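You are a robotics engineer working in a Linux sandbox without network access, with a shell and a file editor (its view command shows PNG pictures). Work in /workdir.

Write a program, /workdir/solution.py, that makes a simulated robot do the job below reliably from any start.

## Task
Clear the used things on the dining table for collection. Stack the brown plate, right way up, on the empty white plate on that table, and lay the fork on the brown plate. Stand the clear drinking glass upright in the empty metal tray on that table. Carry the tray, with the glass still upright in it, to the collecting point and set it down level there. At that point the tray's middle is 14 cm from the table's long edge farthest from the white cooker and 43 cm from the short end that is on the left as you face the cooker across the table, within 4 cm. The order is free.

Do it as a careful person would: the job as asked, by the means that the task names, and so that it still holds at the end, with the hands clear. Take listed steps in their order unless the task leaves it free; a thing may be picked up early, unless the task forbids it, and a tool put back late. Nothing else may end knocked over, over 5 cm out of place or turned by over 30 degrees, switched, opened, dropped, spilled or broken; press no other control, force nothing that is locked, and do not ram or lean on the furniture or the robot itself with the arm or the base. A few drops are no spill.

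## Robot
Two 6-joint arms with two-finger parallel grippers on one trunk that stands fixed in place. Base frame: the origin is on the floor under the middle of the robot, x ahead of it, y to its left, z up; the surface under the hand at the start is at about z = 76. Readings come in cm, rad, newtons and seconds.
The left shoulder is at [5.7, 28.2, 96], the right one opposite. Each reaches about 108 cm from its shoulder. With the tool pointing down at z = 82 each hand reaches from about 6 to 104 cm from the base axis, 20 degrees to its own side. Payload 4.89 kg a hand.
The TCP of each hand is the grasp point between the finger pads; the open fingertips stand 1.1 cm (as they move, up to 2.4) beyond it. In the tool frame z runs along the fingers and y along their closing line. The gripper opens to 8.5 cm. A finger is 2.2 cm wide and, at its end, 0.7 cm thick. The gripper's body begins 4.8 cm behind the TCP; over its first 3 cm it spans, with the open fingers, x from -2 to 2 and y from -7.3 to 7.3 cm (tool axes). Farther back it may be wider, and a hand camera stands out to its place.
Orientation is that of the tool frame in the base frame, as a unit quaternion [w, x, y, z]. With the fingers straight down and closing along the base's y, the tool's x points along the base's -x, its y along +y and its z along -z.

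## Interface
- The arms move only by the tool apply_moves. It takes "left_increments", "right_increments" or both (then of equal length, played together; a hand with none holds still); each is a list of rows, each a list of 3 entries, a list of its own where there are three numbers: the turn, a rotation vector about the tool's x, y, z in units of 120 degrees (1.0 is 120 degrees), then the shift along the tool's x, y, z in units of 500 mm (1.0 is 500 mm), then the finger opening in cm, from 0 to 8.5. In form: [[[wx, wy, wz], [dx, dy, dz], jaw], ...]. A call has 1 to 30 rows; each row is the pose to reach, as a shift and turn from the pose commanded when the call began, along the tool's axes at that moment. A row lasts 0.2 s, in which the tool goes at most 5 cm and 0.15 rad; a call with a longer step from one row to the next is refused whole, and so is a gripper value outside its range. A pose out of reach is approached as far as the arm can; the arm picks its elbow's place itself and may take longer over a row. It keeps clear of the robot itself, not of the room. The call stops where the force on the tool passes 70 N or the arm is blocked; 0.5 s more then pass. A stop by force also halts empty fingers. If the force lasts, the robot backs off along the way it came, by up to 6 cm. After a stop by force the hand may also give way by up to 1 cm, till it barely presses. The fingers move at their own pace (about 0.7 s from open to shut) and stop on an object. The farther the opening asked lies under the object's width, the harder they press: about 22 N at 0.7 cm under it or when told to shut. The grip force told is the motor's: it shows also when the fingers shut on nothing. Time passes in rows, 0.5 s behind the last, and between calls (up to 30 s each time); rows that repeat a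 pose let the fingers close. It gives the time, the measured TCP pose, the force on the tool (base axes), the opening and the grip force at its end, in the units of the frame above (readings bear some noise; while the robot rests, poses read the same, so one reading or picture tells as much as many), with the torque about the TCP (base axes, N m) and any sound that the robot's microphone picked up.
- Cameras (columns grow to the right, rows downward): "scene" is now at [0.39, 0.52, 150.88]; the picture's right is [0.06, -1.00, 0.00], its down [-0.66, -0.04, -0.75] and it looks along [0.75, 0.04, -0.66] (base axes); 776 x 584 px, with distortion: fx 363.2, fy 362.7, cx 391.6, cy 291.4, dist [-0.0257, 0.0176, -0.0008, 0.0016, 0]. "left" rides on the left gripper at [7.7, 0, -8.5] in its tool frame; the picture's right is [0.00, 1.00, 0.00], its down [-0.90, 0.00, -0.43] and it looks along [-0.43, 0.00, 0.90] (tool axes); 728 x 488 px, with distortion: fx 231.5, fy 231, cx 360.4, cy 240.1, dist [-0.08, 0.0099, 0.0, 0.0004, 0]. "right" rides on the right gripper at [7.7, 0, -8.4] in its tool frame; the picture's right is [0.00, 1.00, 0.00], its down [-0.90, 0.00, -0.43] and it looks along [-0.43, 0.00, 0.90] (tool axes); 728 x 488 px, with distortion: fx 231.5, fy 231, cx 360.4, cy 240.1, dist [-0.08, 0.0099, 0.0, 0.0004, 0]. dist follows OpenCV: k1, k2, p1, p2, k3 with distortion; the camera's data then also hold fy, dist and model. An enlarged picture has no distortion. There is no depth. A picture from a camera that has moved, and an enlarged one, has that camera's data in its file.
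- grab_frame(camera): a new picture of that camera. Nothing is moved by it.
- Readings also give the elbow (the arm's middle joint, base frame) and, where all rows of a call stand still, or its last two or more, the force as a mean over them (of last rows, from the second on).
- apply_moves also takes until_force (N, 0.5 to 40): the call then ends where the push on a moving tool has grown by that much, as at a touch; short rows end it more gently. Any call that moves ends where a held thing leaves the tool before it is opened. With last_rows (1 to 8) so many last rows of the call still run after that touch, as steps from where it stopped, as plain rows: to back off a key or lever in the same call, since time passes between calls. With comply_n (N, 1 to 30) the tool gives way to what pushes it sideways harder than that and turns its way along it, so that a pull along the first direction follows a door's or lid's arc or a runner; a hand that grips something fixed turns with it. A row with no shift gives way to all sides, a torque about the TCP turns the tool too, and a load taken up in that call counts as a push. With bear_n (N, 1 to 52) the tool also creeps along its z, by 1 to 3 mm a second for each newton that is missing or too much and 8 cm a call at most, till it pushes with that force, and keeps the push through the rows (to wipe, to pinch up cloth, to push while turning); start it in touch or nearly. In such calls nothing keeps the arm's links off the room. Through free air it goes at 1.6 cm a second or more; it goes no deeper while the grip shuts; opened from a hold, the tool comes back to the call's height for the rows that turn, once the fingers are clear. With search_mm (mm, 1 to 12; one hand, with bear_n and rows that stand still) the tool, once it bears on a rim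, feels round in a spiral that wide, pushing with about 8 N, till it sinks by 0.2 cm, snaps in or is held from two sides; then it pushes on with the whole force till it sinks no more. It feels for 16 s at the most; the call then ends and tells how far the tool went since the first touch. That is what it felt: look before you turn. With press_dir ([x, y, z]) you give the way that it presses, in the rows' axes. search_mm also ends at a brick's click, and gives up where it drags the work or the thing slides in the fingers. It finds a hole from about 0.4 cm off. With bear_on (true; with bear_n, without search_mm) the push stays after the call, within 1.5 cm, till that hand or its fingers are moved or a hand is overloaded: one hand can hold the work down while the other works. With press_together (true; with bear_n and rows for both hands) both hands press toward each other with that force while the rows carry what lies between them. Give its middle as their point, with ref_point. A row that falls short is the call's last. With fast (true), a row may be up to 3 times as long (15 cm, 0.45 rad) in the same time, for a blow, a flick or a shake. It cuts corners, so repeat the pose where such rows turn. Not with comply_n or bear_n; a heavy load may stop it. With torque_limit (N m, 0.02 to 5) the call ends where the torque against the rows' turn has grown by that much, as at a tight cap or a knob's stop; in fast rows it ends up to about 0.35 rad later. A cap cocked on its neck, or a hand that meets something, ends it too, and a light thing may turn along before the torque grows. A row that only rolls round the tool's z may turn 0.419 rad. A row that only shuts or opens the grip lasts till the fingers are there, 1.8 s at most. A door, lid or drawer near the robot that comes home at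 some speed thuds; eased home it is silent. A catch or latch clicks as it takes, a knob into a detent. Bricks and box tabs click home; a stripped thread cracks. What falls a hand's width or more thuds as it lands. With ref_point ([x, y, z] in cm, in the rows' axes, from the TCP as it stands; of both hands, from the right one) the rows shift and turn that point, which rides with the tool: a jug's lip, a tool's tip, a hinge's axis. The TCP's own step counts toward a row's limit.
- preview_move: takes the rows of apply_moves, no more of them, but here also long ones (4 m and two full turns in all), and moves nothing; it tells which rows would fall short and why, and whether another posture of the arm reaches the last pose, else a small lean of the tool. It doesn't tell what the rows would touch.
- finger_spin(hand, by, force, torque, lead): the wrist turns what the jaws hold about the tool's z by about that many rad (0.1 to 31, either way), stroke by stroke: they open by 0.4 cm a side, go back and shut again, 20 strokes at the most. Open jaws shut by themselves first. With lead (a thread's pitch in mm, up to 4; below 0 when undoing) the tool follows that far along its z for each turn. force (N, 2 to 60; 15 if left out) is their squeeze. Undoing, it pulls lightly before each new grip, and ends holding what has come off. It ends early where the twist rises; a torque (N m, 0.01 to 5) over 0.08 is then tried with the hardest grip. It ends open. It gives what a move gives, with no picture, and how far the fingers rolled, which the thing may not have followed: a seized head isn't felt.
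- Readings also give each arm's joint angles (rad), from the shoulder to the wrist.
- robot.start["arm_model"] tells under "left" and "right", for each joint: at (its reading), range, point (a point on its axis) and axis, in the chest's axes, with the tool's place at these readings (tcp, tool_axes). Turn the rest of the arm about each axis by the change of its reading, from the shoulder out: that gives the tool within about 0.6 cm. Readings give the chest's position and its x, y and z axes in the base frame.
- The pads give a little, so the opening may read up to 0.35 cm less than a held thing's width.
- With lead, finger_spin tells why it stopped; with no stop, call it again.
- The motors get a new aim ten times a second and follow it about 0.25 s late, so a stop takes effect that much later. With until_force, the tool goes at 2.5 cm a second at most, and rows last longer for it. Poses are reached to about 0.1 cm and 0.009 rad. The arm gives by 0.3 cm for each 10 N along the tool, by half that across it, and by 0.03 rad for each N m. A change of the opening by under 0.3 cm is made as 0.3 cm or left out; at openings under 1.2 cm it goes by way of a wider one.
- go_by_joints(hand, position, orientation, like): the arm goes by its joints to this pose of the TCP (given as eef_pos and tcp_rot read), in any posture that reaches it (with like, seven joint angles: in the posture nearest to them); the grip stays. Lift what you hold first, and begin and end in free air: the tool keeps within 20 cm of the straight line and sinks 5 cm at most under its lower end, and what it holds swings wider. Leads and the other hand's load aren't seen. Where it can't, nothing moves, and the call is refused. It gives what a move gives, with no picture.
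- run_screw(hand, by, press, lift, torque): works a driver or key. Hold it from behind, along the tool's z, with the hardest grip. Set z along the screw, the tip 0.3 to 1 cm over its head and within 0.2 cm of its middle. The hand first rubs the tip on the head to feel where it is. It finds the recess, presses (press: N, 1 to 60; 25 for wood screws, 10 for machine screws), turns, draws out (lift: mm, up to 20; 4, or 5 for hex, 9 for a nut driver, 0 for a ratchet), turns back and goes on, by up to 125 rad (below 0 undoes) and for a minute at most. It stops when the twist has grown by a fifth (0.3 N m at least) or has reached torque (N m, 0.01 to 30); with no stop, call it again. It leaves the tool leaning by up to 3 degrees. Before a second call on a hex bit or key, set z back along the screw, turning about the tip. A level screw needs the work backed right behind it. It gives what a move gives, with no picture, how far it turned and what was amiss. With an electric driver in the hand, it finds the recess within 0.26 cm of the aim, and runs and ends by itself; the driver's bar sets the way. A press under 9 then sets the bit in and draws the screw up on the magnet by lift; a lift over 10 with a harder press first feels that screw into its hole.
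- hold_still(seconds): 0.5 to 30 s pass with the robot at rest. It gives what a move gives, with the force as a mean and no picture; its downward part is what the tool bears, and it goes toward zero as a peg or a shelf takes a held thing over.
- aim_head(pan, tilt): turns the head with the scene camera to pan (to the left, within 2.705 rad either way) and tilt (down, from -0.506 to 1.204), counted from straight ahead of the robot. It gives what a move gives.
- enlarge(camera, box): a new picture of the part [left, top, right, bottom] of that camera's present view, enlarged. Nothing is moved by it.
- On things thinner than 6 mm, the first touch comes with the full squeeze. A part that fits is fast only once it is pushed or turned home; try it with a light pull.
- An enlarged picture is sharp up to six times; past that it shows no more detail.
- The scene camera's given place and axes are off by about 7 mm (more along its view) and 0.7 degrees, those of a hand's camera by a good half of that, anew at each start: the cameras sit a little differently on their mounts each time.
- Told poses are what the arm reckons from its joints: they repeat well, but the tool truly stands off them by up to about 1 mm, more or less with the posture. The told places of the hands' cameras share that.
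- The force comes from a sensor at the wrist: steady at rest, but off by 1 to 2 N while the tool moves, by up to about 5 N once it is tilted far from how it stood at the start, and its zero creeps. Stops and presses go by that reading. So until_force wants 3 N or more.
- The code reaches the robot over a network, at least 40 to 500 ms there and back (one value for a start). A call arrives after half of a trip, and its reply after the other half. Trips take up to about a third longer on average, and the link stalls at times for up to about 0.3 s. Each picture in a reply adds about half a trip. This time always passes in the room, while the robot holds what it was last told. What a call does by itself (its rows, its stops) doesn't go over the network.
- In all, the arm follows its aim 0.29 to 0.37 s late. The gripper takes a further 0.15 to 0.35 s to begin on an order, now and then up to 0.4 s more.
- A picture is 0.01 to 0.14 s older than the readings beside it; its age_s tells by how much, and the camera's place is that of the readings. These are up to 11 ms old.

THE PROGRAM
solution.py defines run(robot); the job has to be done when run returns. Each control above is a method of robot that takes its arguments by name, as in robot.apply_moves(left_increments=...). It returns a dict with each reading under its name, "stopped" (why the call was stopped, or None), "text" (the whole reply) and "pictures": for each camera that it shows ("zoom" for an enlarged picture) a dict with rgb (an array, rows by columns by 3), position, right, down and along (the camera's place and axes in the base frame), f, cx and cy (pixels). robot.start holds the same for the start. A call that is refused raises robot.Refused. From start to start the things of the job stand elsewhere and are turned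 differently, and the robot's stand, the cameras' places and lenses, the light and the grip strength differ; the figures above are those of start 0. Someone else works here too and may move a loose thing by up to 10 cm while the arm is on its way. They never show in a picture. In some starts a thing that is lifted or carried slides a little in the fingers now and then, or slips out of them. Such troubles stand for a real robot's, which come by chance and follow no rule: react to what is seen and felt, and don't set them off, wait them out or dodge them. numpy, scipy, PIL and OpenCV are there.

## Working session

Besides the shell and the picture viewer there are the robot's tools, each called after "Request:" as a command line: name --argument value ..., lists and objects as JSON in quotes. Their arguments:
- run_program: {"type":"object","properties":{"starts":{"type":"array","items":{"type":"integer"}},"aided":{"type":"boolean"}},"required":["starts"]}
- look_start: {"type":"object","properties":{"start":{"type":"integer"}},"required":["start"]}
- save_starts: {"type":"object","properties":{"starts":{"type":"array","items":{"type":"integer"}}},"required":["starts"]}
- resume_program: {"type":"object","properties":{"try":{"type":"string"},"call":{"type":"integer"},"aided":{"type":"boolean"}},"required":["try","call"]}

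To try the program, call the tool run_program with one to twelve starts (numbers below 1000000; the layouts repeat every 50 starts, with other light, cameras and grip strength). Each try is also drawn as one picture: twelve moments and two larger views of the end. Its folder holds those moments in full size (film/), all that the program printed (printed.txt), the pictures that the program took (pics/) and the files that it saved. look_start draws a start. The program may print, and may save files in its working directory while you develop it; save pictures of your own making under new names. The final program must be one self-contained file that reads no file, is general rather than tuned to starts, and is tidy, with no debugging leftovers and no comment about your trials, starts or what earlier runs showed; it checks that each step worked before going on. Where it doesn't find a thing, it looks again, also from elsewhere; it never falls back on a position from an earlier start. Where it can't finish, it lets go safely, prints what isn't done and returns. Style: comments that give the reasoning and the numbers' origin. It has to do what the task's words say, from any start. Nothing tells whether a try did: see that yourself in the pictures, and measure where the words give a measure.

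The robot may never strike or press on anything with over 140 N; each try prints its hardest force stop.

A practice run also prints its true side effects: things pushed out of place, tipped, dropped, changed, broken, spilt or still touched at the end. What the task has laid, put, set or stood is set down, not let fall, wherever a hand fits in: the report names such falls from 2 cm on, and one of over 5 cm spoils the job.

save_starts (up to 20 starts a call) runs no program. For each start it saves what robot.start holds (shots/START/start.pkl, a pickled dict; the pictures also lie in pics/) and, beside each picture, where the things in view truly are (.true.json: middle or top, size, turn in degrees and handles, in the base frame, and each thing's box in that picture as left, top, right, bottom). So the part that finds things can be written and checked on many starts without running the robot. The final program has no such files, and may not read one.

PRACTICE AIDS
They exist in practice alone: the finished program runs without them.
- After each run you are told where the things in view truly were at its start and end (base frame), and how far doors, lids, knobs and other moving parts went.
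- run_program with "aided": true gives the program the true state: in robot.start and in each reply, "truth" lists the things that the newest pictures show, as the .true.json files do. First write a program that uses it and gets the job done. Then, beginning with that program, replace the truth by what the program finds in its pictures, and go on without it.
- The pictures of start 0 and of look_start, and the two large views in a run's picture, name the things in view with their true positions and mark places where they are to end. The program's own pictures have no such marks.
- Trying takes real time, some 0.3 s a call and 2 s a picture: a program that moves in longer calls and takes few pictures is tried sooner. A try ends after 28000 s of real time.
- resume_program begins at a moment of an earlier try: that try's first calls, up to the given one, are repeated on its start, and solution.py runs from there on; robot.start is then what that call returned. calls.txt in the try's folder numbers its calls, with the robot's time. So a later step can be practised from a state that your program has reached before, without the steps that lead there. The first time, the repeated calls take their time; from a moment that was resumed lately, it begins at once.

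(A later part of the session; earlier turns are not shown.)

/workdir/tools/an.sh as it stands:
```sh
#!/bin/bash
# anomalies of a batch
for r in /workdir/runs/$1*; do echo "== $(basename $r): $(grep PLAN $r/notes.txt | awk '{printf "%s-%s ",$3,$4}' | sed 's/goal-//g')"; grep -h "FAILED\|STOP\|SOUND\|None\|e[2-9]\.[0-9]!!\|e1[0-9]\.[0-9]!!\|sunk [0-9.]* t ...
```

Request:
run_program --starts '[230,233,283,242,243,244,245,246,247,248,249,211]' --aided true

```text
start 230: the program ran to its end; ended at 430 s after 179 calls; force stops 0; side effects: none; picture: runs/036_start230/film.png
truly, at the start (base frame, cm): plate middle [59.6, 14.5, 77.4], turned -168.0 degrees; plate middle [86.0, 31.0, 77.4], turned -90.0 degrees; fork middle [65.6, -3.1, 76.4], turned -11.0 degrees; glass middle [86.0, 5.7, 80.7], turned -139.0 degrees; baking tin middle [68.9, -29.5, 78.3], turned -7.0 degrees; dinner place top [65.0, 35.0, 76.0], turned -90.0 degrees; green napkin middle [65.2, -43.1, 76.1], its own corners [[51.3, -32.4, 76.1], [54.2, -56.2, 76.1], [78.2, -53.5, 76.1], [75.3, -29.8, 76.6]], 100% lying open; mug middle [85.8, 47.5, 80.6], turned -60.0 degrees; bowl middle [94.0, -45.0, 79.1], turned -90.0 degrees
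truly, at the end (base frame, cm): plate middle [85.9, 31.5, 78.3], turned -135.0 degrees; plate middle [86.2, 31.4, 77.4], turned -91.0 degrees; fork middle [85.6, 31.4, 79.3], turned -15.0 degrees; glass middle [62.9, 26.7, 81.1], turned -27.0 degrees; baking tin middle [62.1, 27.0, 78.2], turned 90.0 degrees; dinner place top [65.0, 35.0, 76.0], turned -90.0 degrees; green napkin middle [64.9, -42.8, 76.1], its own corners [[51.5, -32.6, 76.1], [54.6, -56.2, 76.1], [78.3, -52.0, 76.1], [74.2, -29.8, 76.6]], 100% lying open; mug middle [85.8, 47.7, 80.6], turned -59.0 degrees
Done.

start 233: the program ran to its end; ended at 574 s after 223 calls; force stops 0; side effects: plate was pushed out of place; napkin was pushed out of place; picture: runs/036_start233/film.png
truly, at the start (base frame, cm): plate middle [65.8, 23.9, 77.4], turned 174.0 degrees; plate middle [91.0, 26.0, 77.4], turned -90.0 degrees; fork middle [70.7, 0.9, 76.4], turned 174.0 degrees; glass middle [90.4, -0.9, 80.7], turned -167.0 degrees; baking tin middle [75.6, -24.0, 78.3], turned 106.0 degrees; dinner place top [70.0, 30.0, 76.0], turned -90.0 degrees; mug middle [90.8, 42.5, 80.6], turned -60.0 degrees
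truly, at the end (base frame, cm): plate middle [99.2, 27.0, 78.3], turned 177.0 degrees; plate middle [99.5, 26.9, 77.4], turned -86.0 degrees; fork middle [99.0, 26.8, 79.3], turned 165.0 degrees; glass middle [67.4, 21.6, 81.3], turned 114.0 degrees; baking tin middle [67.2, 21.7, 78.4], turned -91.0 degrees; dinner place top [70.0, 30.0, 76.0], turned -90.0 degrees; green napkin middle [65.2, 27.0, 76.1], its own corners [[60.5, 41.6, 76.1], [51.0, 19.7, 75.9], [63.1, 18.7, 76.1], [75.7, 30.6, 76.6]], 79% lying open
Done.

start 283: the program ran to its end; ended at 700 s after 268 calls; force stops 0; side effects: none; picture: runs/036_start283/film.png
truly, at the start (base frame, cm): plate middle [65.8, 23.9, 77.4], turned 174.0 degrees; plate middle [91.0, 26.0, 77.4], turned -90.0 degrees; fork middle [70.7, 0.9, 76.4], turned 174.0 degrees; glass middle [90.4, -0.9, 80.7], turned -167.0 degrees; baking tin middle [75.6, -24.0, 78.3], turned 106.0 degrees; dinner place top [70.0, 30.0, 76.0], turned -90.0 degrees; mug middle [90.8, 42.5, 80.6], turned -60.0 degrees
truly, at the end (base frame, cm): plate middle [91.3, 26.2, 78.3], turned -171.0 degrees; plate middle [91.0, 26.0, 77.4], turned -90.0 degrees; fork middle [91.0, 26.3, 79.3], turned 165.0 degrees; glass middle [67.2, 22.1, 81.1], turned 117.0 degrees; baking tin middle [67.2, 21.6, 78.2], turned 91.0 degrees; dinner place top [70.0, 30.0, 76.0], turned -90.0 degrees; green napkin middle [69.8, -48.3, 76.1], its own corners [[55.9, -38.1, 76.1], [59.6, -61.7, 76.1], [83.3, -57.3, 76.1], [78.2, -35.3, 76.9]], 100% lying open
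truly, parts that move: egg box lid turns from 0 (shut) to 150 (open) degrees: -0 at the start, -0 to -0 on the way, -0 at the end
Done.

start 242: the program ran to its end; ended at 406 s after 163 calls; force stops 0; side effects: none; picture: runs/036_start242/film.png
truly, at the start (base frame, cm): plate middle [55.0, 16.0, 77.4], turned -90.0 degrees; plate middle [81.0, 26.0, 77.4], turned -90.0 degrees; fork middle [65.1, -9.8, 76.4], turned -6.0 degrees; glass middle [69.0, -2.8, 80.7], turned 90.0 degrees; baking tin middle [58.6, -27.5, 78.3], turned -6.0 degrees; dinner place top [60.0, 30.0, 76.0], turned -90.0 degrees; mug middle [80.8, 42.5, 80.6], turned -60.0 degrees; green napkin middle [60.2, -48.1, 76.1], its own corners [[46.3, -37.4, 76.1], [49.2, -61.2, 76.1], [73.2, -58.5, 76.1], [70.3, -34.8, 76.6]], 100% lying open; milk jug middle [101.1, -30.1, 83.5], turned -120.0 degrees; bowl middle [89.0, -50.0, 79.1], turned -90.0 degrees
truly, at the end (base frame, cm): plate middle [80.7, 26.1, 78.3], turned -65.0 degrees; plate middle [81.0, 26.0, 77.4], turned -90.0 degrees; fork middle [81.0, 26.1, 79.3], turned 0.0 degrees; glass middle [57.2, 21.5, 81.1], turned 40.0 degrees; baking tin middle [57.3, 21.4, 78.2], turned -90.0 degrees; dinner place top [60.0, 30.0, 76.0], turned -90.0 degrees; green napkin middle [60.3, -48.2, 76.1], its own corners [[46.9, -37.3, 76.1], [49.4, -61.1, 76.1], [73.4, -58.3, 76.1], [70.2, -35.6, 76.6]], 100% lying open; mug middle [80.8, 42.5, 80.6], turned -60.0 degrees
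truly, parts that move: egg box lid turns from 0 (shut) to 150 (open) degrees: -0 at the start, -0 to -0 on the way, -0 at the end
Done.

start 243: the program ran to its end; ended at 524 s after 183 calls; force stops 0; side effects: none; picture: runs/036_start243/film.png
truly, at the start (base frame, cm): plate middle [61.9, 9.5, 77.4], turned 97.0 degrees; plate middle [91.0, 21.0, 77.4], turned -90.0 degrees; fork middle [67.0, -8.2, 76.4], turned 167.0 degrees; glass middle [88.8, -7.9, 80.7], turned -156.0 degrees; baking tin middle [72.0, -37.8, 78.3], turned -161.0 degrees; dinner place top [70.0, 25.0, 76.0], turned -90.0 degrees; green napkin middle [70.2, -53.1, 76.1], its own corners [[56.3, -42.5, 76.1], [59.2, -66.2, 76.1], [83.2, -63.5, 76.1], [80.3, -39.8, 76.6]], 100% lying open
truly, at the end (base frame, cm): plate middle [90.7, 21.0, 78.3], turned 108.0 degrees; plate middle [91.0, 21.1, 77.4], turned -91.0 degrees; fork middle [90.3, 21.2, 79.2], turned 150.0 degrees; glass middle [67.1, 17.0, 81.1], turned -141.0 degrees; baking tin middle [67.0, 17.0, 78.2], turned -90.0 degrees; dinner place top [70.0, 25.0, 76.0], turned -90.0 degrees; green napkin middle [70.2, -53.1, 76.1], its own corners [[56.8, -42.2, 76.1], [59.3, -66.0, 76.1], [83.3, -63.1, 76.1], [80.4, -40.8, 76.4]], 100% lying open
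truly, parts that move: egg box lid turns from 0 (shut) to 150 (open) degrees: -0 at the start, -0 to -0 on the way, -0 at the end
Done.

start 244: the program ran to its end; ended at 241 s after 110 calls; force stops 0; side effects: none; picture: runs/036_start244/film.png
truly, at the start (base frame, cm): plate middle [61.8, 16.8, 77.4], turned 5.0 degrees; plate middle [91.0, 26.0, 77.4], turned -90.0 degrees; fork middle [78.6, -0.7, 76.4], turned 170.0 degrees; glass middle [83.1, -16.7, 80.7], turned 66.0 degrees; baking tin middle [67.0, -25.0, 78.3], turned -90.0 degrees; dinner place top [70.0, 30.0, 76.0], turned -90.0 degrees; green napkin middle [70.2, -48.1, 76.1], its own corners [[56.3, -37.5, 76.1], [59.2, -61.2, 76.1], [83.2, -58.5, 76.1], [80.3, -34.8, 76.6]], 100% lying open; bowl middle [99.0, -50.0, 79.1], turned -90.0 degrees
truly, at the end (base frame, cm): plate middle [90.6, 26.0, 78.3], turned 32.0 degrees; plate middle [91.0, 26.0, 77.4], turned -90.0 degrees; fork middle [90.5, 25.7, 79.3], turned 165.0 degrees; glass middle [67.0, 22.0, 81.1], turned 67.0 degrees; baking tin middle [67.4, 21.9, 78.2], turned -89.0 degrees; dinner place top [70.0, 30.0, 76.0], turned -90.0 degrees; green napkin middle [70.2, -48.1, 76.1], its own corners [[56.3, -37.5, 76.1], [59.2, -61.2, 76.1], [83.2, -58.5, 76.1], [80.3, -34.8, 76.6]], 100% lying open
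Done.

start 245: the program ran to its end; ended at 441 s after 165 calls; force stops 0; side effects: water glass tipped; picture: runs/036_start245/film.png
truly, at the start (base frame, cm): plate middle [65.2, 20.8, 77.4], turned -89.0 degrees; plate middle [91.0, 26.0, 77.4], turned -90.0 degrees; fork middle [69.0, -1.1, 76.4], turned -90.0 degrees; glass middle [80.0, -2.9, 80.7], turned 139.0 degrees; baking tin middle [78.5, -27.3, 78.3], turned -23.0 degrees; dinner place top [70.0, 30.0, 76.0], turned -90.0 degrees
truly, at the end (base frame, cm): plate middle [90.8, 26.0, 78.3], turned -90.0 degrees; plate middle [91.0, 26.0, 77.4], turned -90.0 degrees; fork middle [90.6, 25.8, 79.3], turned -45.0 degrees; glass middle [82.0, 9.8, 79.0], turned -86.0 degrees; baking tin middle [82.9, -17.7, 78.2], turned -23.0 degrees; dinner place top [70.0, 30.0, 76.0], turned -90.0 degrees; green napkin middle [71.5, -46.1, 76.2], its own corners [[58.3, -35.2, 76.1], [61.2, -59.0, 76.1], [84.8, -54.6, 76.1], [79.8, -33.8, 76.6]], 100% lying open
Not done: the glass does not stand upright in the tray
Not done: the tray is not at the collecting point
Not done: the napkin is not back in its place

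start 246: the program ran to its end; ended at 234 s after 110 calls; force stops 0; side effects: none; picture: runs/036_start246/film.png
truly, at the start (base frame, cm): plate middle [60.0, 16.0, 77.4], turned -90.0 degrees; plate middle [86.0, 26.0, 77.4], turned -90.0 degrees; fork middle [64.0, -1.1, 76.4], turned -90.0 degrees; glass middle [78.2, -21.1, 80.7], turned -104.0 degrees; baking tin middle [62.0, -25.0, 78.3], turned -90.0 degrees; dinner place top [65.0, 30.0, 76.0], turned -90.0 degrees; green napkin middle [65.2, -48.1, 76.1], its own corners [[51.3, -37.4, 76.1], [54.2, -61.2, 76.1], [78.2, -58.5, 76.1], [75.3, -34.8, 76.6]], 100% lying open; mug middle [85.8, 42.5, 80.6], turned -60.0 degrees; bowl middle [94.0, -50.0, 79.1], turned -90.0 degrees; milk jug middle [106.1, -30.1, 83.5], turned -120.0 degrees
truly, at the end (base frame, cm): plate middle [85.6, 25.8, 78.3], turned -62.0 degrees; plate middle [86.0, 26.0, 77.4], turned -90.0 degrees; fork middle [85.1, 25.4, 79.3], turned -45.0 degrees; glass middle [62.6, 22.0, 81.1], turned -107.0 degrees; baking tin middle [62.4, 22.1, 78.2], turned -90.0 degrees; dinner place top [65.0, 30.0, 76.0], turned -90.0 degrees; green napkin middle [65.2, -48.1, 76.1], its own corners [[51.3, -37.4, 76.1], [54.2, -61.2, 76.1], [78.2, -58.5, 76.1], [75.3, -34.8, 76.6]], 100% lying open; mug middle [85.8, 42.5, 80.6], turned -60.0 degrees
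Done.

start 247: the program ran to its end; ended at 614 s after 209 calls; force stops 0; side effects: none; picture: runs/036_start247/film.png
truly, at the start (base frame, cm): plate middle [61.1, 21.9, 77.4], turned -173.0 degrees; plate middle [86.0, 31.0, 77.4], turned -90.0 degrees; fork middle [72.2, 1.5, 76.4], turned 136.0 degrees; glass middle [86.6, -1.2, 80.7], turned 25.0 degrees; baking tin middle [63.7, -21.1, 78.3], turned -18.0 degrees; dinner place top [65.0, 35.0, 76.0], turned -90.0 degrees; mug middle [85.8, 47.5, 80.6], turned -60.0 degrees; green napkin middle [65.2, -43.1, 76.1], its own corners [[51.3, -32.4, 76.1], [54.2, -56.2, 76.1], [78.2, -53.5, 76.1], [75.3, -29.8, 76.6]], 100% lying open; milk jug middle [106.1, -25.1, 83.5], turned -120.0 degrees
truly, at the end (base frame, cm): plate middle [85.7, 31.0, 78.3], turned -149.0 degrees; plate middle [86.0, 31.0, 77.4], turned -90.0 degrees; fork middle [85.9, 31.0, 79.3], turned 150.0 degrees; glass middle [62.0, 26.9, 81.1], turned 130.0 degrees; baking tin middle [62.0, 26.6, 78.2], turned 89.0 degrees; dinner place top [65.0, 35.0, 76.0], turned -90.0 degrees; green napkin middle [65.2, -43.1, 76.1], its own corners [[51.4, -32.4, 76.1], [54.2, -56.1, 76.1], [78.2, -53.5, 76.1], [75.3, -29.8, 76.6]], 100% lying open; mug middle [85.8, 47.5, 80.6], turned -60.0 degrees
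Done.

start 248: the program ran to its end; ended at 230 s after 110 calls; force stops 0; side effects: none; picture: runs/036_start248/film.png
truly, at the start (base frame, cm): plate middle [60.0, 11.0, 77.4], turned -90.0 degrees; plate middle [86.0, 21.0, 77.4], turned -90.0 degrees; fork middle [64.0, -6.1, 76.4], turned -90.0 degrees; glass middle [78.5, -8.2, 80.7], turned 99.0 degrees; baking tin middle [61.9, -35.5, 78.3], turned -100.0 degrees; dinner place top [65.0, 25.0, 76.0], turned -90.0 degrees; mug middle [85.8, 37.5, 80.6], turned -60.0 degrees
truly, at the end (base frame, cm): plate middle [85.7, 21.1, 78.3], turned -59.0 degrees; plate middle [86.0, 21.0, 77.4], turned -90.0 degrees; fork middle [85.0, 20.8, 79.3], turned -45.0 degrees; glass middle [62.3, 17.1, 81.1], turned 109.0 degrees; baking tin middle [62.0, 16.8, 78.2], turned -90.0 degrees; dinner place top [65.0, 25.0, 76.0], turned -90.0 degrees; green napkin middle [65.2, -53.1, 76.1], its own corners [[51.3, -42.5, 76.1], [54.2, -66.2, 76.1], [78.2, -63.5, 76.1], [75.3, -39.8, 76.6]], 100% lying open; mug middle [85.8, 37.5, 80.6], turned -60.0 degrees
Done.

start 249: the program ran to its end; ended at 405 s after 171 calls; force stops 0; side effects: none; picture: runs/036_start249/film.png
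truly, at the start (base frame, cm): plate middle [60.0, 11.0, 77.4], turned -90.0 degrees; plate middle [86.0, 21.0, 77.4], turned -90.0 degrees; fork middle [67.7, -9.6, 76.4], turned -126.0 degrees; glass middle [89.0, -16.7, 80.7], turned -97.0 degrees; baking tin middle [75.1, -34.7, 78.3], turned -176.0 degrees; dinner place top [65.0, 25.0, 76.0], turned -90.0 degrees; green napkin middle [65.2, -53.1, 76.1], its own corners [[51.3, -42.4, 76.1], [54.2, -66.2, 76.1], [78.2, -63.5, 76.1], [75.3, -39.8, 76.6]], 100% lying open
truly, at the end (base frame, cm): plate middle [85.9, 21.0, 78.3], turned -80.0 degrees; plate middle [86.0, 21.0, 77.4], turned -90.0 degrees; fork middle [85.6, 20.8, 79.3], turned -135.0 degrees; glass middle [62.0, 16.8, 81.1], turned -95.0 degrees; baking tin middle [62.2, 16.6, 78.2], turned 90.0 degrees; dinner place top [65.0, 25.0, 76.0], turned -90.0 degrees; green napkin middle [65.4, -53.1, 76.1], its own corners [[51.6, -42.6, 76.1], [54.8, -66.2, 76.1], [78.7, -62.9, 76.1], [74.9, -40.1, 76.6]], 100% lying open; mug middle [85.8, 37.5, 80.6], turned -60.0 degrees
truly, parts that move: egg box lid turns from 0 (shut) to 150 (open) degrees: -0 at the start, -0 to -0 on the way, -0 at the end
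Done.

start 211: the program ran to its end; ended at 411 s after 173 calls; force stops 0; side effects: none; picture: runs/036_start211/film.png
truly, at the start (base frame, cm): plate middle [60.0, 16.0, 77.4], turned -90.0 degrees; plate middle [86.0, 26.0, 77.4], turned -90.0 degrees; fork middle [66.5, -3.2, 76.4], turned -152.0 degrees; glass middle [88.2, 7.6, 80.7], turned -82.0 degrees; baking tin middle [66.1, -27.3, 78.3], turned -9.0 degrees; dinner place top [65.0, 30.0, 76.0], turned -90.0 degrees; green napkin middle [65.2, -48.1, 76.1], its own corners [[51.3, -37.4, 76.1], [54.2, -61.2, 76.1], [78.2, -58.5, 76.1], [75.3, -34.8, 76.6]], 100% lying open; mug middle [85.8, 42.5, 80.6], turned -60.0 degrees; bowl middle [94.0, -50.0, 79.1], turned -90.0 degrees
truly, at the end (base frame, cm): plate middle [85.9, 26.0, 78.3], turned -61.0 degrees; plate middle [86.0, 26.0, 77.4], turned -90.0 degrees; fork middle [85.5, 25.9, 79.3], turned -150.0 degrees; glass middle [62.5, 21.3, 81.1], turned 27.0 degrees; baking tin middle [62.2, 21.9, 78.2], turned 90.0 degrees; dinner place top [65.0, 30.0, 76.0], turned -90.0 degrees; green napkin middle [65.4, -47.9, 76.0], its own corners [[51.9, -37.1, 76.1], [54.6, -60.8, 76.1], [78.5, -57.9, 76.1], [75.4, -35.5, 76.3]], 100% lying open; mug middle [85.8, 42.5, 80.6], turned -60.0 degrees
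truly, parts that move: egg box lid turns from 0 (shut) to 150 (open) degrees: -0 at the start, -0 to -0 on the way, -0 at the end
Done.
```

```bash
cd /workdir && tools/an.sh 036 2>&1 | head -150
```

```text
== 036_start211: brown fork seat-tray pull-tray glass glass tray napkin 
[115]   approach FAILED
== 036_start230: brown fork seat-tray pull-tray glass tray tray napkin 
[36]   held (72.1,21.7,80.1)e1.5!! exp (74.8,23.9,80.1)e2.1!! true z [78.2, 85.4] br0.45
[142]   STOP stopped in row 8 (left hand): the held thing left the tool; the commanded pose is now the measured one
[142]   carry FAILED gap 0.00 F [0.1, 1.4, 0.7] h3.0
== 036_start233: brown fork seat-tray seat-tray aside-glass seat-tray seat-tray seat-tray seat-tray glass tray 
[183] SURVEY 10s glass(66.8,12.7)e0.0 napkinNone
[205] SURVEY 10s glass(67.8,-26.1,76.4)e0.1 napkinNone
[223] SURVEY 10s glass(67.5,21.6,76.4)e0.1 napkinNone
== 036_start242: brown fork seat-tray pull-tray glass tray napkin 
== 036_start243: brown fork seat-tray aside-glass seat-tray pull-tray glass tray napkin 
== 036_start244: glass brown fork tray 
== 036_start245: brown fork fork fork pull-tray aside-glass pull-tray glass 
[53]   approach FAILED
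[65]   STOP stopped in row 5 (left hand): the held thing left the tool; the commanded pose is now the measured one
[65]   carry FAILED gap 0.00 F [1.3, 0.4, 0.0] h5.4
[102]   sunk 1.4 true 2.1
[143]   STOP stopped in row 10 (right hand): the held thing left the tool; the commanded pose is now the measured one
[143]   carry FAILED gap 4.84 F [0.0, 0.4, 0.3] h6.1
[144]   carry FAILED gap 0.00 F [-0.2, 0.1, 0.7] h5.5
[151] SURVEY 10s glassNone 
[153]  SEARCH left glassNone 
[155]  SEARCH left glassNone 
[157]  SEARCH left glassNone 
[160]  SEARCH right glassNone 
[162]  SEARCH right glassNone 
[164]  SEARCH right glassNone 
== 036_start246: glass brown fork tray 
== 036_start247: glass brown fork seat-tray aside-glass seat-tray aside-glass seat-tray pull-tray glass tray 
[99]   STOP stopped in row 5 (right hand): the held thing left the tool; the commanded pose is now the measured one
[99]   carry FAILED gap 5.40 F [0.1, -1.0, 0.8] h6.0
[100]   carry FAILED gap 0.00 F [-2.0, 2.4, 23.8] h3.2
[176]   sunk 1.9 true 2.5
== 036_start248: glass brown fork tray 
== 036_start249: brown brown fork seat-tray pull-tray glass tray napkin 
[30]   approach FAILED
== 036_start283: brown fork seat-tray pull-tray aside-glass pull-tray seat-tray pull-tray seat-tray pull-tray glass tray napkin 
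[120]   STOP stopped in row 18 (left hand): the held thing left the tool; the commanded pose is now the measured one
[163]   STOP stopped in row 20 (left hand): the held thing left the tool; the commanded pose is now the measured one
```

```bash
cd /workdir && wc -l src/* && ls; ls runs 2>/dev/null | tail -15; cat build.sh
```

```text
  153 src/a_geometry.py
  180 src/b_arm.py
  271 src/c1_match.py
  191 src/c2_eyes.py
  317 src/d_plan.py
  337 src/e_job.py
 1449 total
__pycache__
build.sh
dev
pics
runs
shots
solution.py
src
start0
tools
view
035_start239
035_start240
035_start241
036_start211
036_start230
036_start233
036_start242
036_start243
036_start244
036_start245
036_start246
036_start247
036_start248
036_start249
036_start283
#!/bin/bash
cd /workdir
S="src/a_geometry.py src/b_arm.py src/c1_match.py src/c2_eyes.py src/d_plan.py src/e_job.py"
case $1 in
 dev) cat $S dev/logger.py $2 > solution.py;;
 final) cat $S > solution.py;;
esac
python3 -m py_compile solution.py && wc -l solution.py; python3 -m pyflakes solution.py 2>/dev/null | head; date
```

```bash
cd /workdir && cat src/a_geometry.py src/b_arm.py
```

```text
"""Clear the dining table: glass into the tray, brown plate onto the white one, fork onto the
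brown plate, tray to the collecting point.

The program repeats one cycle: survey the table with the head camera, choose a step that is
still open, measure its thing with a hand camera, move it, and survey again. So every step is
checked, and a thing that was moved or has slipped is simply taken up where it now is.

Lengths are in cm and angles in degrees (joints: rad). A pose is a 4 x 4 matrix in the base frame.
"""
from collections import Counter
from contextlib import suppress
from dataclasses import dataclass
from itertools import product

import cv2
import numpy as np
from scipy.ndimage import map_coordinates, maximum_filter, maximum_filter1d, uniform_filter1d
from scipy.optimize import least_squares, minimize
from scipy.spatial import cKDTree
from scipy.spatial.transform import Rotation

TABLE_Z = 76.0              # given height of the surface under the hands
FROM_LONG_EDGE = 14.0       # the collecting point, as the task words it
FROM_LEFT_END = 43.0
OPEN = 8.5                  # widest opening of the fingers


# ---------------------------------------------------------------------------- poses

def shift(x=0.0, y=0.0, z=0.0):
    pose = np.eye(4)
    pose[:3, 3] = x, y, z
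    return pose


def turn(axis, degrees):
    i, j = {"x": (1, 2), "y": (2, 0), "z": (0, 1)}[axis]
    c, s = np.cos(np.radians(degrees)), np.sin(np.radians(degrees))
    pose = np.eye(4)
    pose[i, i], pose[i, j], pose[j, i], pose[j, j] = c, -s, s, c
    return pose


def spin(rotvec):
    pose = np.eye(4)
    pose[:3, :3] = cv2.Rodrigues(np.array(rotvec, float))[0]
    return pose


def rotvec(pose):
    return Rotation.from_matrix(pose[:3, :3]).as_rotvec()


def inv(pose):
    return np.linalg.inv(pose)


def place(pose, points):
    """Points given in the frame of pose, in the base frame."""
    return np.asarray(points, float) @ pose[:3, :3].T + pose[:3, 3]


def level(x, y, z, yaw=0.0):
    return shift(x, y, z) @ turn("z", yaw)


def yaw_of(pose):
    return np.degrees(np.arctan2(pose[1, 0], pose[0, 0]))


def tilt_of(pose):
    return np.degrees(np.arccos(np.clip(pose[2, 2], -1, 1)))


def apart(a, b):
    """Distance between two poses as seen from above."""
    return np.linalg.norm(a[:2, 3] - b[:2, 3])


def blend(a, b, share):
    pose = a @ spin(share * rotvec(inv(a) @ b))
    pose[:3, 3] = a[:3, 3] + share * (b[:3, 3] - a[:3, 3])
    return pose


DOWN = turn("y", 180)       # fingers straight down, hand camera on the side of -x


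def leaning(degrees):
    """Fingers down and leaning towards +x by that much; they close along y."""
    return turn("y", -degrees) @ DOWN


# ---------------------------------------------------------------------------- the things
# Each has its origin under its middle; the tray's length and the fork's tines lie along +x.

PLATE_R, PLATE_H = 11.0, 2.6        # rim of either plate
GLASS_R, GLASS_H = 3.3, 9.5
TRAY_L, TRAY_W, TRAY_H = 28.0, 19.0, 4.5
TRAY_FLOOR = 0.4
NAPKIN = 24.0                       # a square, lying open beside the tray or partly under it
FORK_L = 18.2
THINGS = ("brown", "white", "tray", "glass", "fork")     # the plates go by their colours
SMALL = ("glass", "fork")           # these show best to a hand's camera


@dataclass(frozen=True)
class Rest:
    below: str          # what a thing is to end on
    rise: float         # how much higher than that its foot is then
    half: tuple         # half extent of the box round that one's middle in which it lies on it


RESTS_ON = {
    "glass": Rest("tray", TRAY_FLOOR, (TRAY_L / 2 - 2.5, TRAY_W / 2 - 2.5)),
    "brown": Rest("white", 0.9, (5, 5)),        # nested, rim over rim
    "fork": Rest("brown", 1.7, (7, 7)),         # its ends bridge the dish
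}


def circle(radius, z, count=None):
    angle = np.linspace(0, 2 * np.pi, count or int(2 * np.pi * radius) + 1, endpoint=False)
    return np.stack([radius * np.cos(angle), radius * np.sin(angle), np.full_like(angle, z)], 1)


def rounded_box(length, width, corner, z, count=96):
    """Evenly spaced points round a rectangle with rounded corners."""
    arc = circle(corner, z, 64) @ turn("z", 180 / 64)[:3, :3].T
    arc[:, :2] += np.sign(arc[:, :2]) * [length / 2 - corner, width / 2 - corner]
    loop = np.vstack([arc, arc[:1]])
    along = np.r_[0, np.cumsum(np.linalg.norm(np.diff(loop, axis=0), axis=1))]
    at = np.linspace(0, along[-1], count, endpoint=False)
    return np.stack([np.interp(at, along, loop[:, k]) for k in range(3)], 1)


def grid(xs, ys, z=0.0):
    return np.array([(x, y, z) for x in xs for y in ys], float)


_DISH = np.vstack([circle(r, np.interp(r, [6.0, PLATE_R], [0.2, PLATE_H]))
                   for r in np.linspace(1, PLATE_R, 9)])
# Points about 1 cm apart on each thing's surface, for keeping clear of it.
SURFACE = {
    "brown": _DISH,
    "white": _DISH,
    "glass": np.vstack([circle(np.interp(z, [0, 7], [2.4, GLASS_R]), z)
                        for z in np.linspace(0, GLASS_H, 9)]),
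    "tray": np.vstack([rounded_box(TRAY_L - 0.3 * d, TRAY_W - 0.3 * d, 1.5, TRAY_H - d)
                       for d in np.linspace(0, TRAY_H, 5)]
                      + [grid(np.arange(-12, 13, 1.5), np.arange(-7.5, 8, 1.5), TRAY_FLOOR)]),
    "fork": np.vstack([grid(np.linspace(-FORK_L / 2, FORK_L / 2, 19), [-0.7, 0.7], z)
                       for z in (0.0, 0.8)]),
}


# ---------------------------------------------------------------------------- the arms

def fingertip(jaw):
    """How far the fingertips stand beyond the TCP: they ride on links 5.75 cm long, which
    gives the stated 1.1 cm when open and 2.4 cm when shut."""
    return np.sqrt(5.75 ** 2 - (jaw / 2 - 0.55) ** 2) - 3.3


def gripper_balls(jaw):
    """The gripper and its camera as balls (x, y, z, radius) in the tool frame."""
    tip, half = fingertip(jaw), jaw / 2
    knuckle = (5.55 + 0.65 * (jaw / OPEN) ** 0.5, -6.4 - 2.4 * jaw / OPEN)
    outline = np.array([(half + 0.35, tip - 0.35, 0.35), (half + 0.6, tip - 3.0, 0.6),
                        (half + 2.55, tip - 5.1, 0.6), (*knuckle, 0.6)])
    inner_link = np.linspace((half + 1.2, tip - 4.4, 1.0), (2.2, -6.0, 1.2), 4)
    side = np.vstack([np.linspace(a, b, 4) for a, b in zip(outline, outline[1:])] + [inner_link])
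    balls = [(x, sign * y, z, r) for y, z, r in side for sign in (-1, 1) for x in (-0.75, 0.75)]
    balls += [(0, y, -6.8, 2.0) for y in (-2.5, 0, 2.5)]
    balls += [(0, 0, z, 4.2) for z in (-10.5, -14, -17.5, -21, -24.2, -26.5)]
    balls += [(8.2, 0, -9.7, 2.9)]
    return np.array(balls)


class Arm:
    """One arm: its kinematics (a UR type, solved in closed form with the elbow up) and moves."""

    def __init__(self, link, side):
        self.link, self.side = link, side
        self.sign = 1 if side == "left" else -1
        self.jaw = OPEN
        model = link.state["arm_model"][side]
        point, axis = np.array(model["point"]), np.array(model["axis"])
        self.limits = np.array(model["range"])[[0, 1, 3, 4, 5, 6]]
        self.base = point[0] + link.state["chest position"]

        def across(vector, direction):
            return np.linalg.norm(np.cross(vector, direction))

        self.upper = across(point[3] - point[1], axis[1])
        self.fore = across(point[4] - point[3], axis[1])
        self.sideways = (point[5] - point[0]) @ axis[1]
        self.wrist = across(point[6] - point[5], axis[6])
        self.tool = across(np.array(model["tcp"]) - point[5], axis[5])

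    def reading(self, name):
        return self.link.state[f"{self.side}_{name}"]

    @property
    def pose(self):
        w, x, y, z = self.reading("tcp_rot")
        return shift(*self.reading("eef_pos")) @ spin(Rotation.from_quat([x, y, z, w]).as_rotvec())

    @property
    def joints(self):
        return np.array(self.reading("joint angles"))[[0, 1, 3, 4, 5, 6]]

    @property
    def gap(self):
        return self.reading("finger_gap")

    @property
    def holding(self):
        """Told to shut, and kept apart by something; the thinnest is the tray's 0.3 cm wall."""
        return self.jaw == 0 and self.gap > 0.15

    def frames(self, q):
        """Poses of the shoulder, elbow, first wrist joint and TCP at the joint angles q."""
        q = np.degrees(q)
        shoulder = shift(*self.base) @ turn("z", -self.sign * q[0]) @ turn("y", q[1])
        elbow = shoulder @ shift(z=self.upper) @ turn("y", q[2])
        wrist = elbow @ shift(0, self.sideways, self.fore) @ turn("y", -q[3])
        tool = (wrist @ shift(x=self.wrist) @ turn("x", self.sign * (q[4] - 90))
                @ shift(z=-self.tool) @ turn("z", self.sign * q[5]) @ DOWN)
        return shoulder, elbow, wrist, tool

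    def solve(self, pose):
        """Joint angles for a TCP pose, or None. The arm stays 1 cm short of full stretch, 0.12 rad
        off the joints' ends and 21 degrees off the wrist's singular posture, and a low wrist
        stays 19 cm ahead of the shoulder, clear of the robot's platform."""
        x, z = pose[:3, 0], pose[:3, 2]
        centre = pose[:3, 3] - self.tool * z - self.base
        distance = np.hypot(centre[0], centre[1])
        if distance < 2 * abs(self.sideways):
            return None
        pan = np.arctan2(centre[1], centre[0]) - np.arcsin(self.sideways / distance)
        ahead = np.array([np.cos(pan), np.sin(pan), 0])
        left = np.array([-ahead[1], ahead[0], 0])
        if abs(z @ left) > 0.93:
            return None
        axis = np.cross(z, left)
        axis /= np.linalg.norm(axis)
        wrist = centre - self.wrist * axis
        out, up = wrist @ ahead, wrist[2]
        a, b = self.upper, self.fore
        if np.hypot(out, up) > a + b - 1.0 or (wrist[0] < 19 and up < 0):
            return None
        elbow = np.arccos((out ** 2 + up ** 2 - a * a - b * b) / (2 * a * b))
        lift = np.arctan2(out, up) - np.arctan2(b * np.sin(elbow), a + b * np.cos(elbow))
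        pitch = np.arctan2(-axis[2], axis @ ahead)
        roll = np.arctan2(np.cross(axis, x) @ z, -axis @ x)
        q = np.array([-self.sign * pan, lift, elbow, lift + elbow - pitch,
                      np.pi / 2 + self.sign * np.arcsin(z @ left), self.sign * roll])
        inside = (q > self.limits[:, 0] + 0.12) & (q < self.limits[:, 1] - 0.12)
        return q if inside.all() else None

    def balls(self, q, jaw):
        """The whole arm as balls (x, y, z, radius) in the base frame."""
        shoulder, elbow, wrist, tool = self.frames(q)
        balls = gripper_balls(jaw)
        balls[:, :3] = place(tool, balls[:, :3])
        s = self.sideways
        for frame, start, end, radius in ((wrist, (-2, 0, 0), (self.wrist, 0, 0), 4.3),
                                          (wrist, (0, 0, 0), (0, -1.1 * s, 0), 4.3),
                                          (elbow, (0, 0, 0), (0, 0, self.fore), 5.0),
                                          (elbow, (0, 0, 0), (0, 1.1 * s, 0), 6.5),
                                          (shoulder, (0, s, 0), (0, s, self.upper), 6.5)):
            count = int(np.linalg.norm(np.subtract(end, start)) / 3.5) + 2
            centres = place(frame, np.linspace(start, end, count))
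            balls = np.vstack([balls, np.c_[centres, np.full(count, radius)]])
        return balls

    def play(self, poses, **options):
        """One row of apply_moves for each pose: turns in units of 120 degrees, shifts of 50 cm.
        False if the robot ended the call early."""
        here = inv(self.pose)
        rows = [[(rotvec(here @ pose) / np.radians(120)).tolist(),
                 ((here @ pose)[:3, 3] / 50).tolist(), float(self.jaw)] for pose in poses]
        return not self.link.call("apply_moves", **{self.side + "_increments": rows}, **options)["stopped"]

    def follow(self, corners, step=4.0, swing=7.0, **guard):
        """Go through the poses at up to step cm and swing degrees a row, with a gentle start
        and stop. False if the robot ended the move early."""
        corners = [self.pose] + list(corners)
        lengths = [max(np.linalg.norm(b[:3, 3] - a[:3, 3]) / step,
                       np.degrees(np.linalg.norm(rotvec(inv(a) @ b))) / swing, 1e-3)
                   for a, b in zip(corners, corners[1:])]
        along = np.r_[0, np.cumsum(lengths)]
        count = int(np.ceil(along[-1]))
        if count > 28:                                  # a call has 30 rows at most
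            middle = np.interp(min(27, count / 2), along, range(len(corners)))
            k = int(middle)
            stop = blend(corners[k], corners[k + 1], middle - k)
            return (self.follow(corners[1:k + 1] + [stop], step, swing, **guard)
                    and self.follow(corners[k + 1:], step, swing, **guard))
        pace = np.ones(1) if count == 1 else np.r_[0.3, 0.7, np.ones(count - 2), 0.7, 0.3]
        at = np.interp(np.cumsum(pace) / pace.sum() * along[-1], along, range(len(corners)))
        index = np.minimum(at.astype(int), len(corners) - 2)
        poses = [blend(corners[k], corners[k + 1], a - k) for k, a in zip(index, at)]
        return self.play(poses, **guard)

    def reached(self, pose, within=1.0):
        return np.linalg.norm((self.pose - pose)[:3, 3]) < within

    def touch(self, pose, force):
        """Creep towards pose; True if something pushed back with that force on the way."""
        return not self.follow([pose], step=0.35, swing=2.0, until_force=force)

    def lower(self):
        """Straight down till what is held stands on something."""
        self.touch(shift(z=TABLE_Z - self.pose[2, 3]) @ self.pose, 4)

    def set_jaw(self, jaw, pose=None):
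        """Open or shut the fingers, and wait the second that they take to start and arrive."""
        self.jaw = jaw
        self.play([self.pose if pose is None else pose] * 5)


class Link:
    """The robot's controls, and its newest readings."""

    def __init__(self, robot):
        self.robot = robot
        self.state = dict(robot.start)

    def call(self, control, **arguments):
        reply = getattr(self.robot, control)(**arguments)
        self.state.update(reply)
        return reply
```

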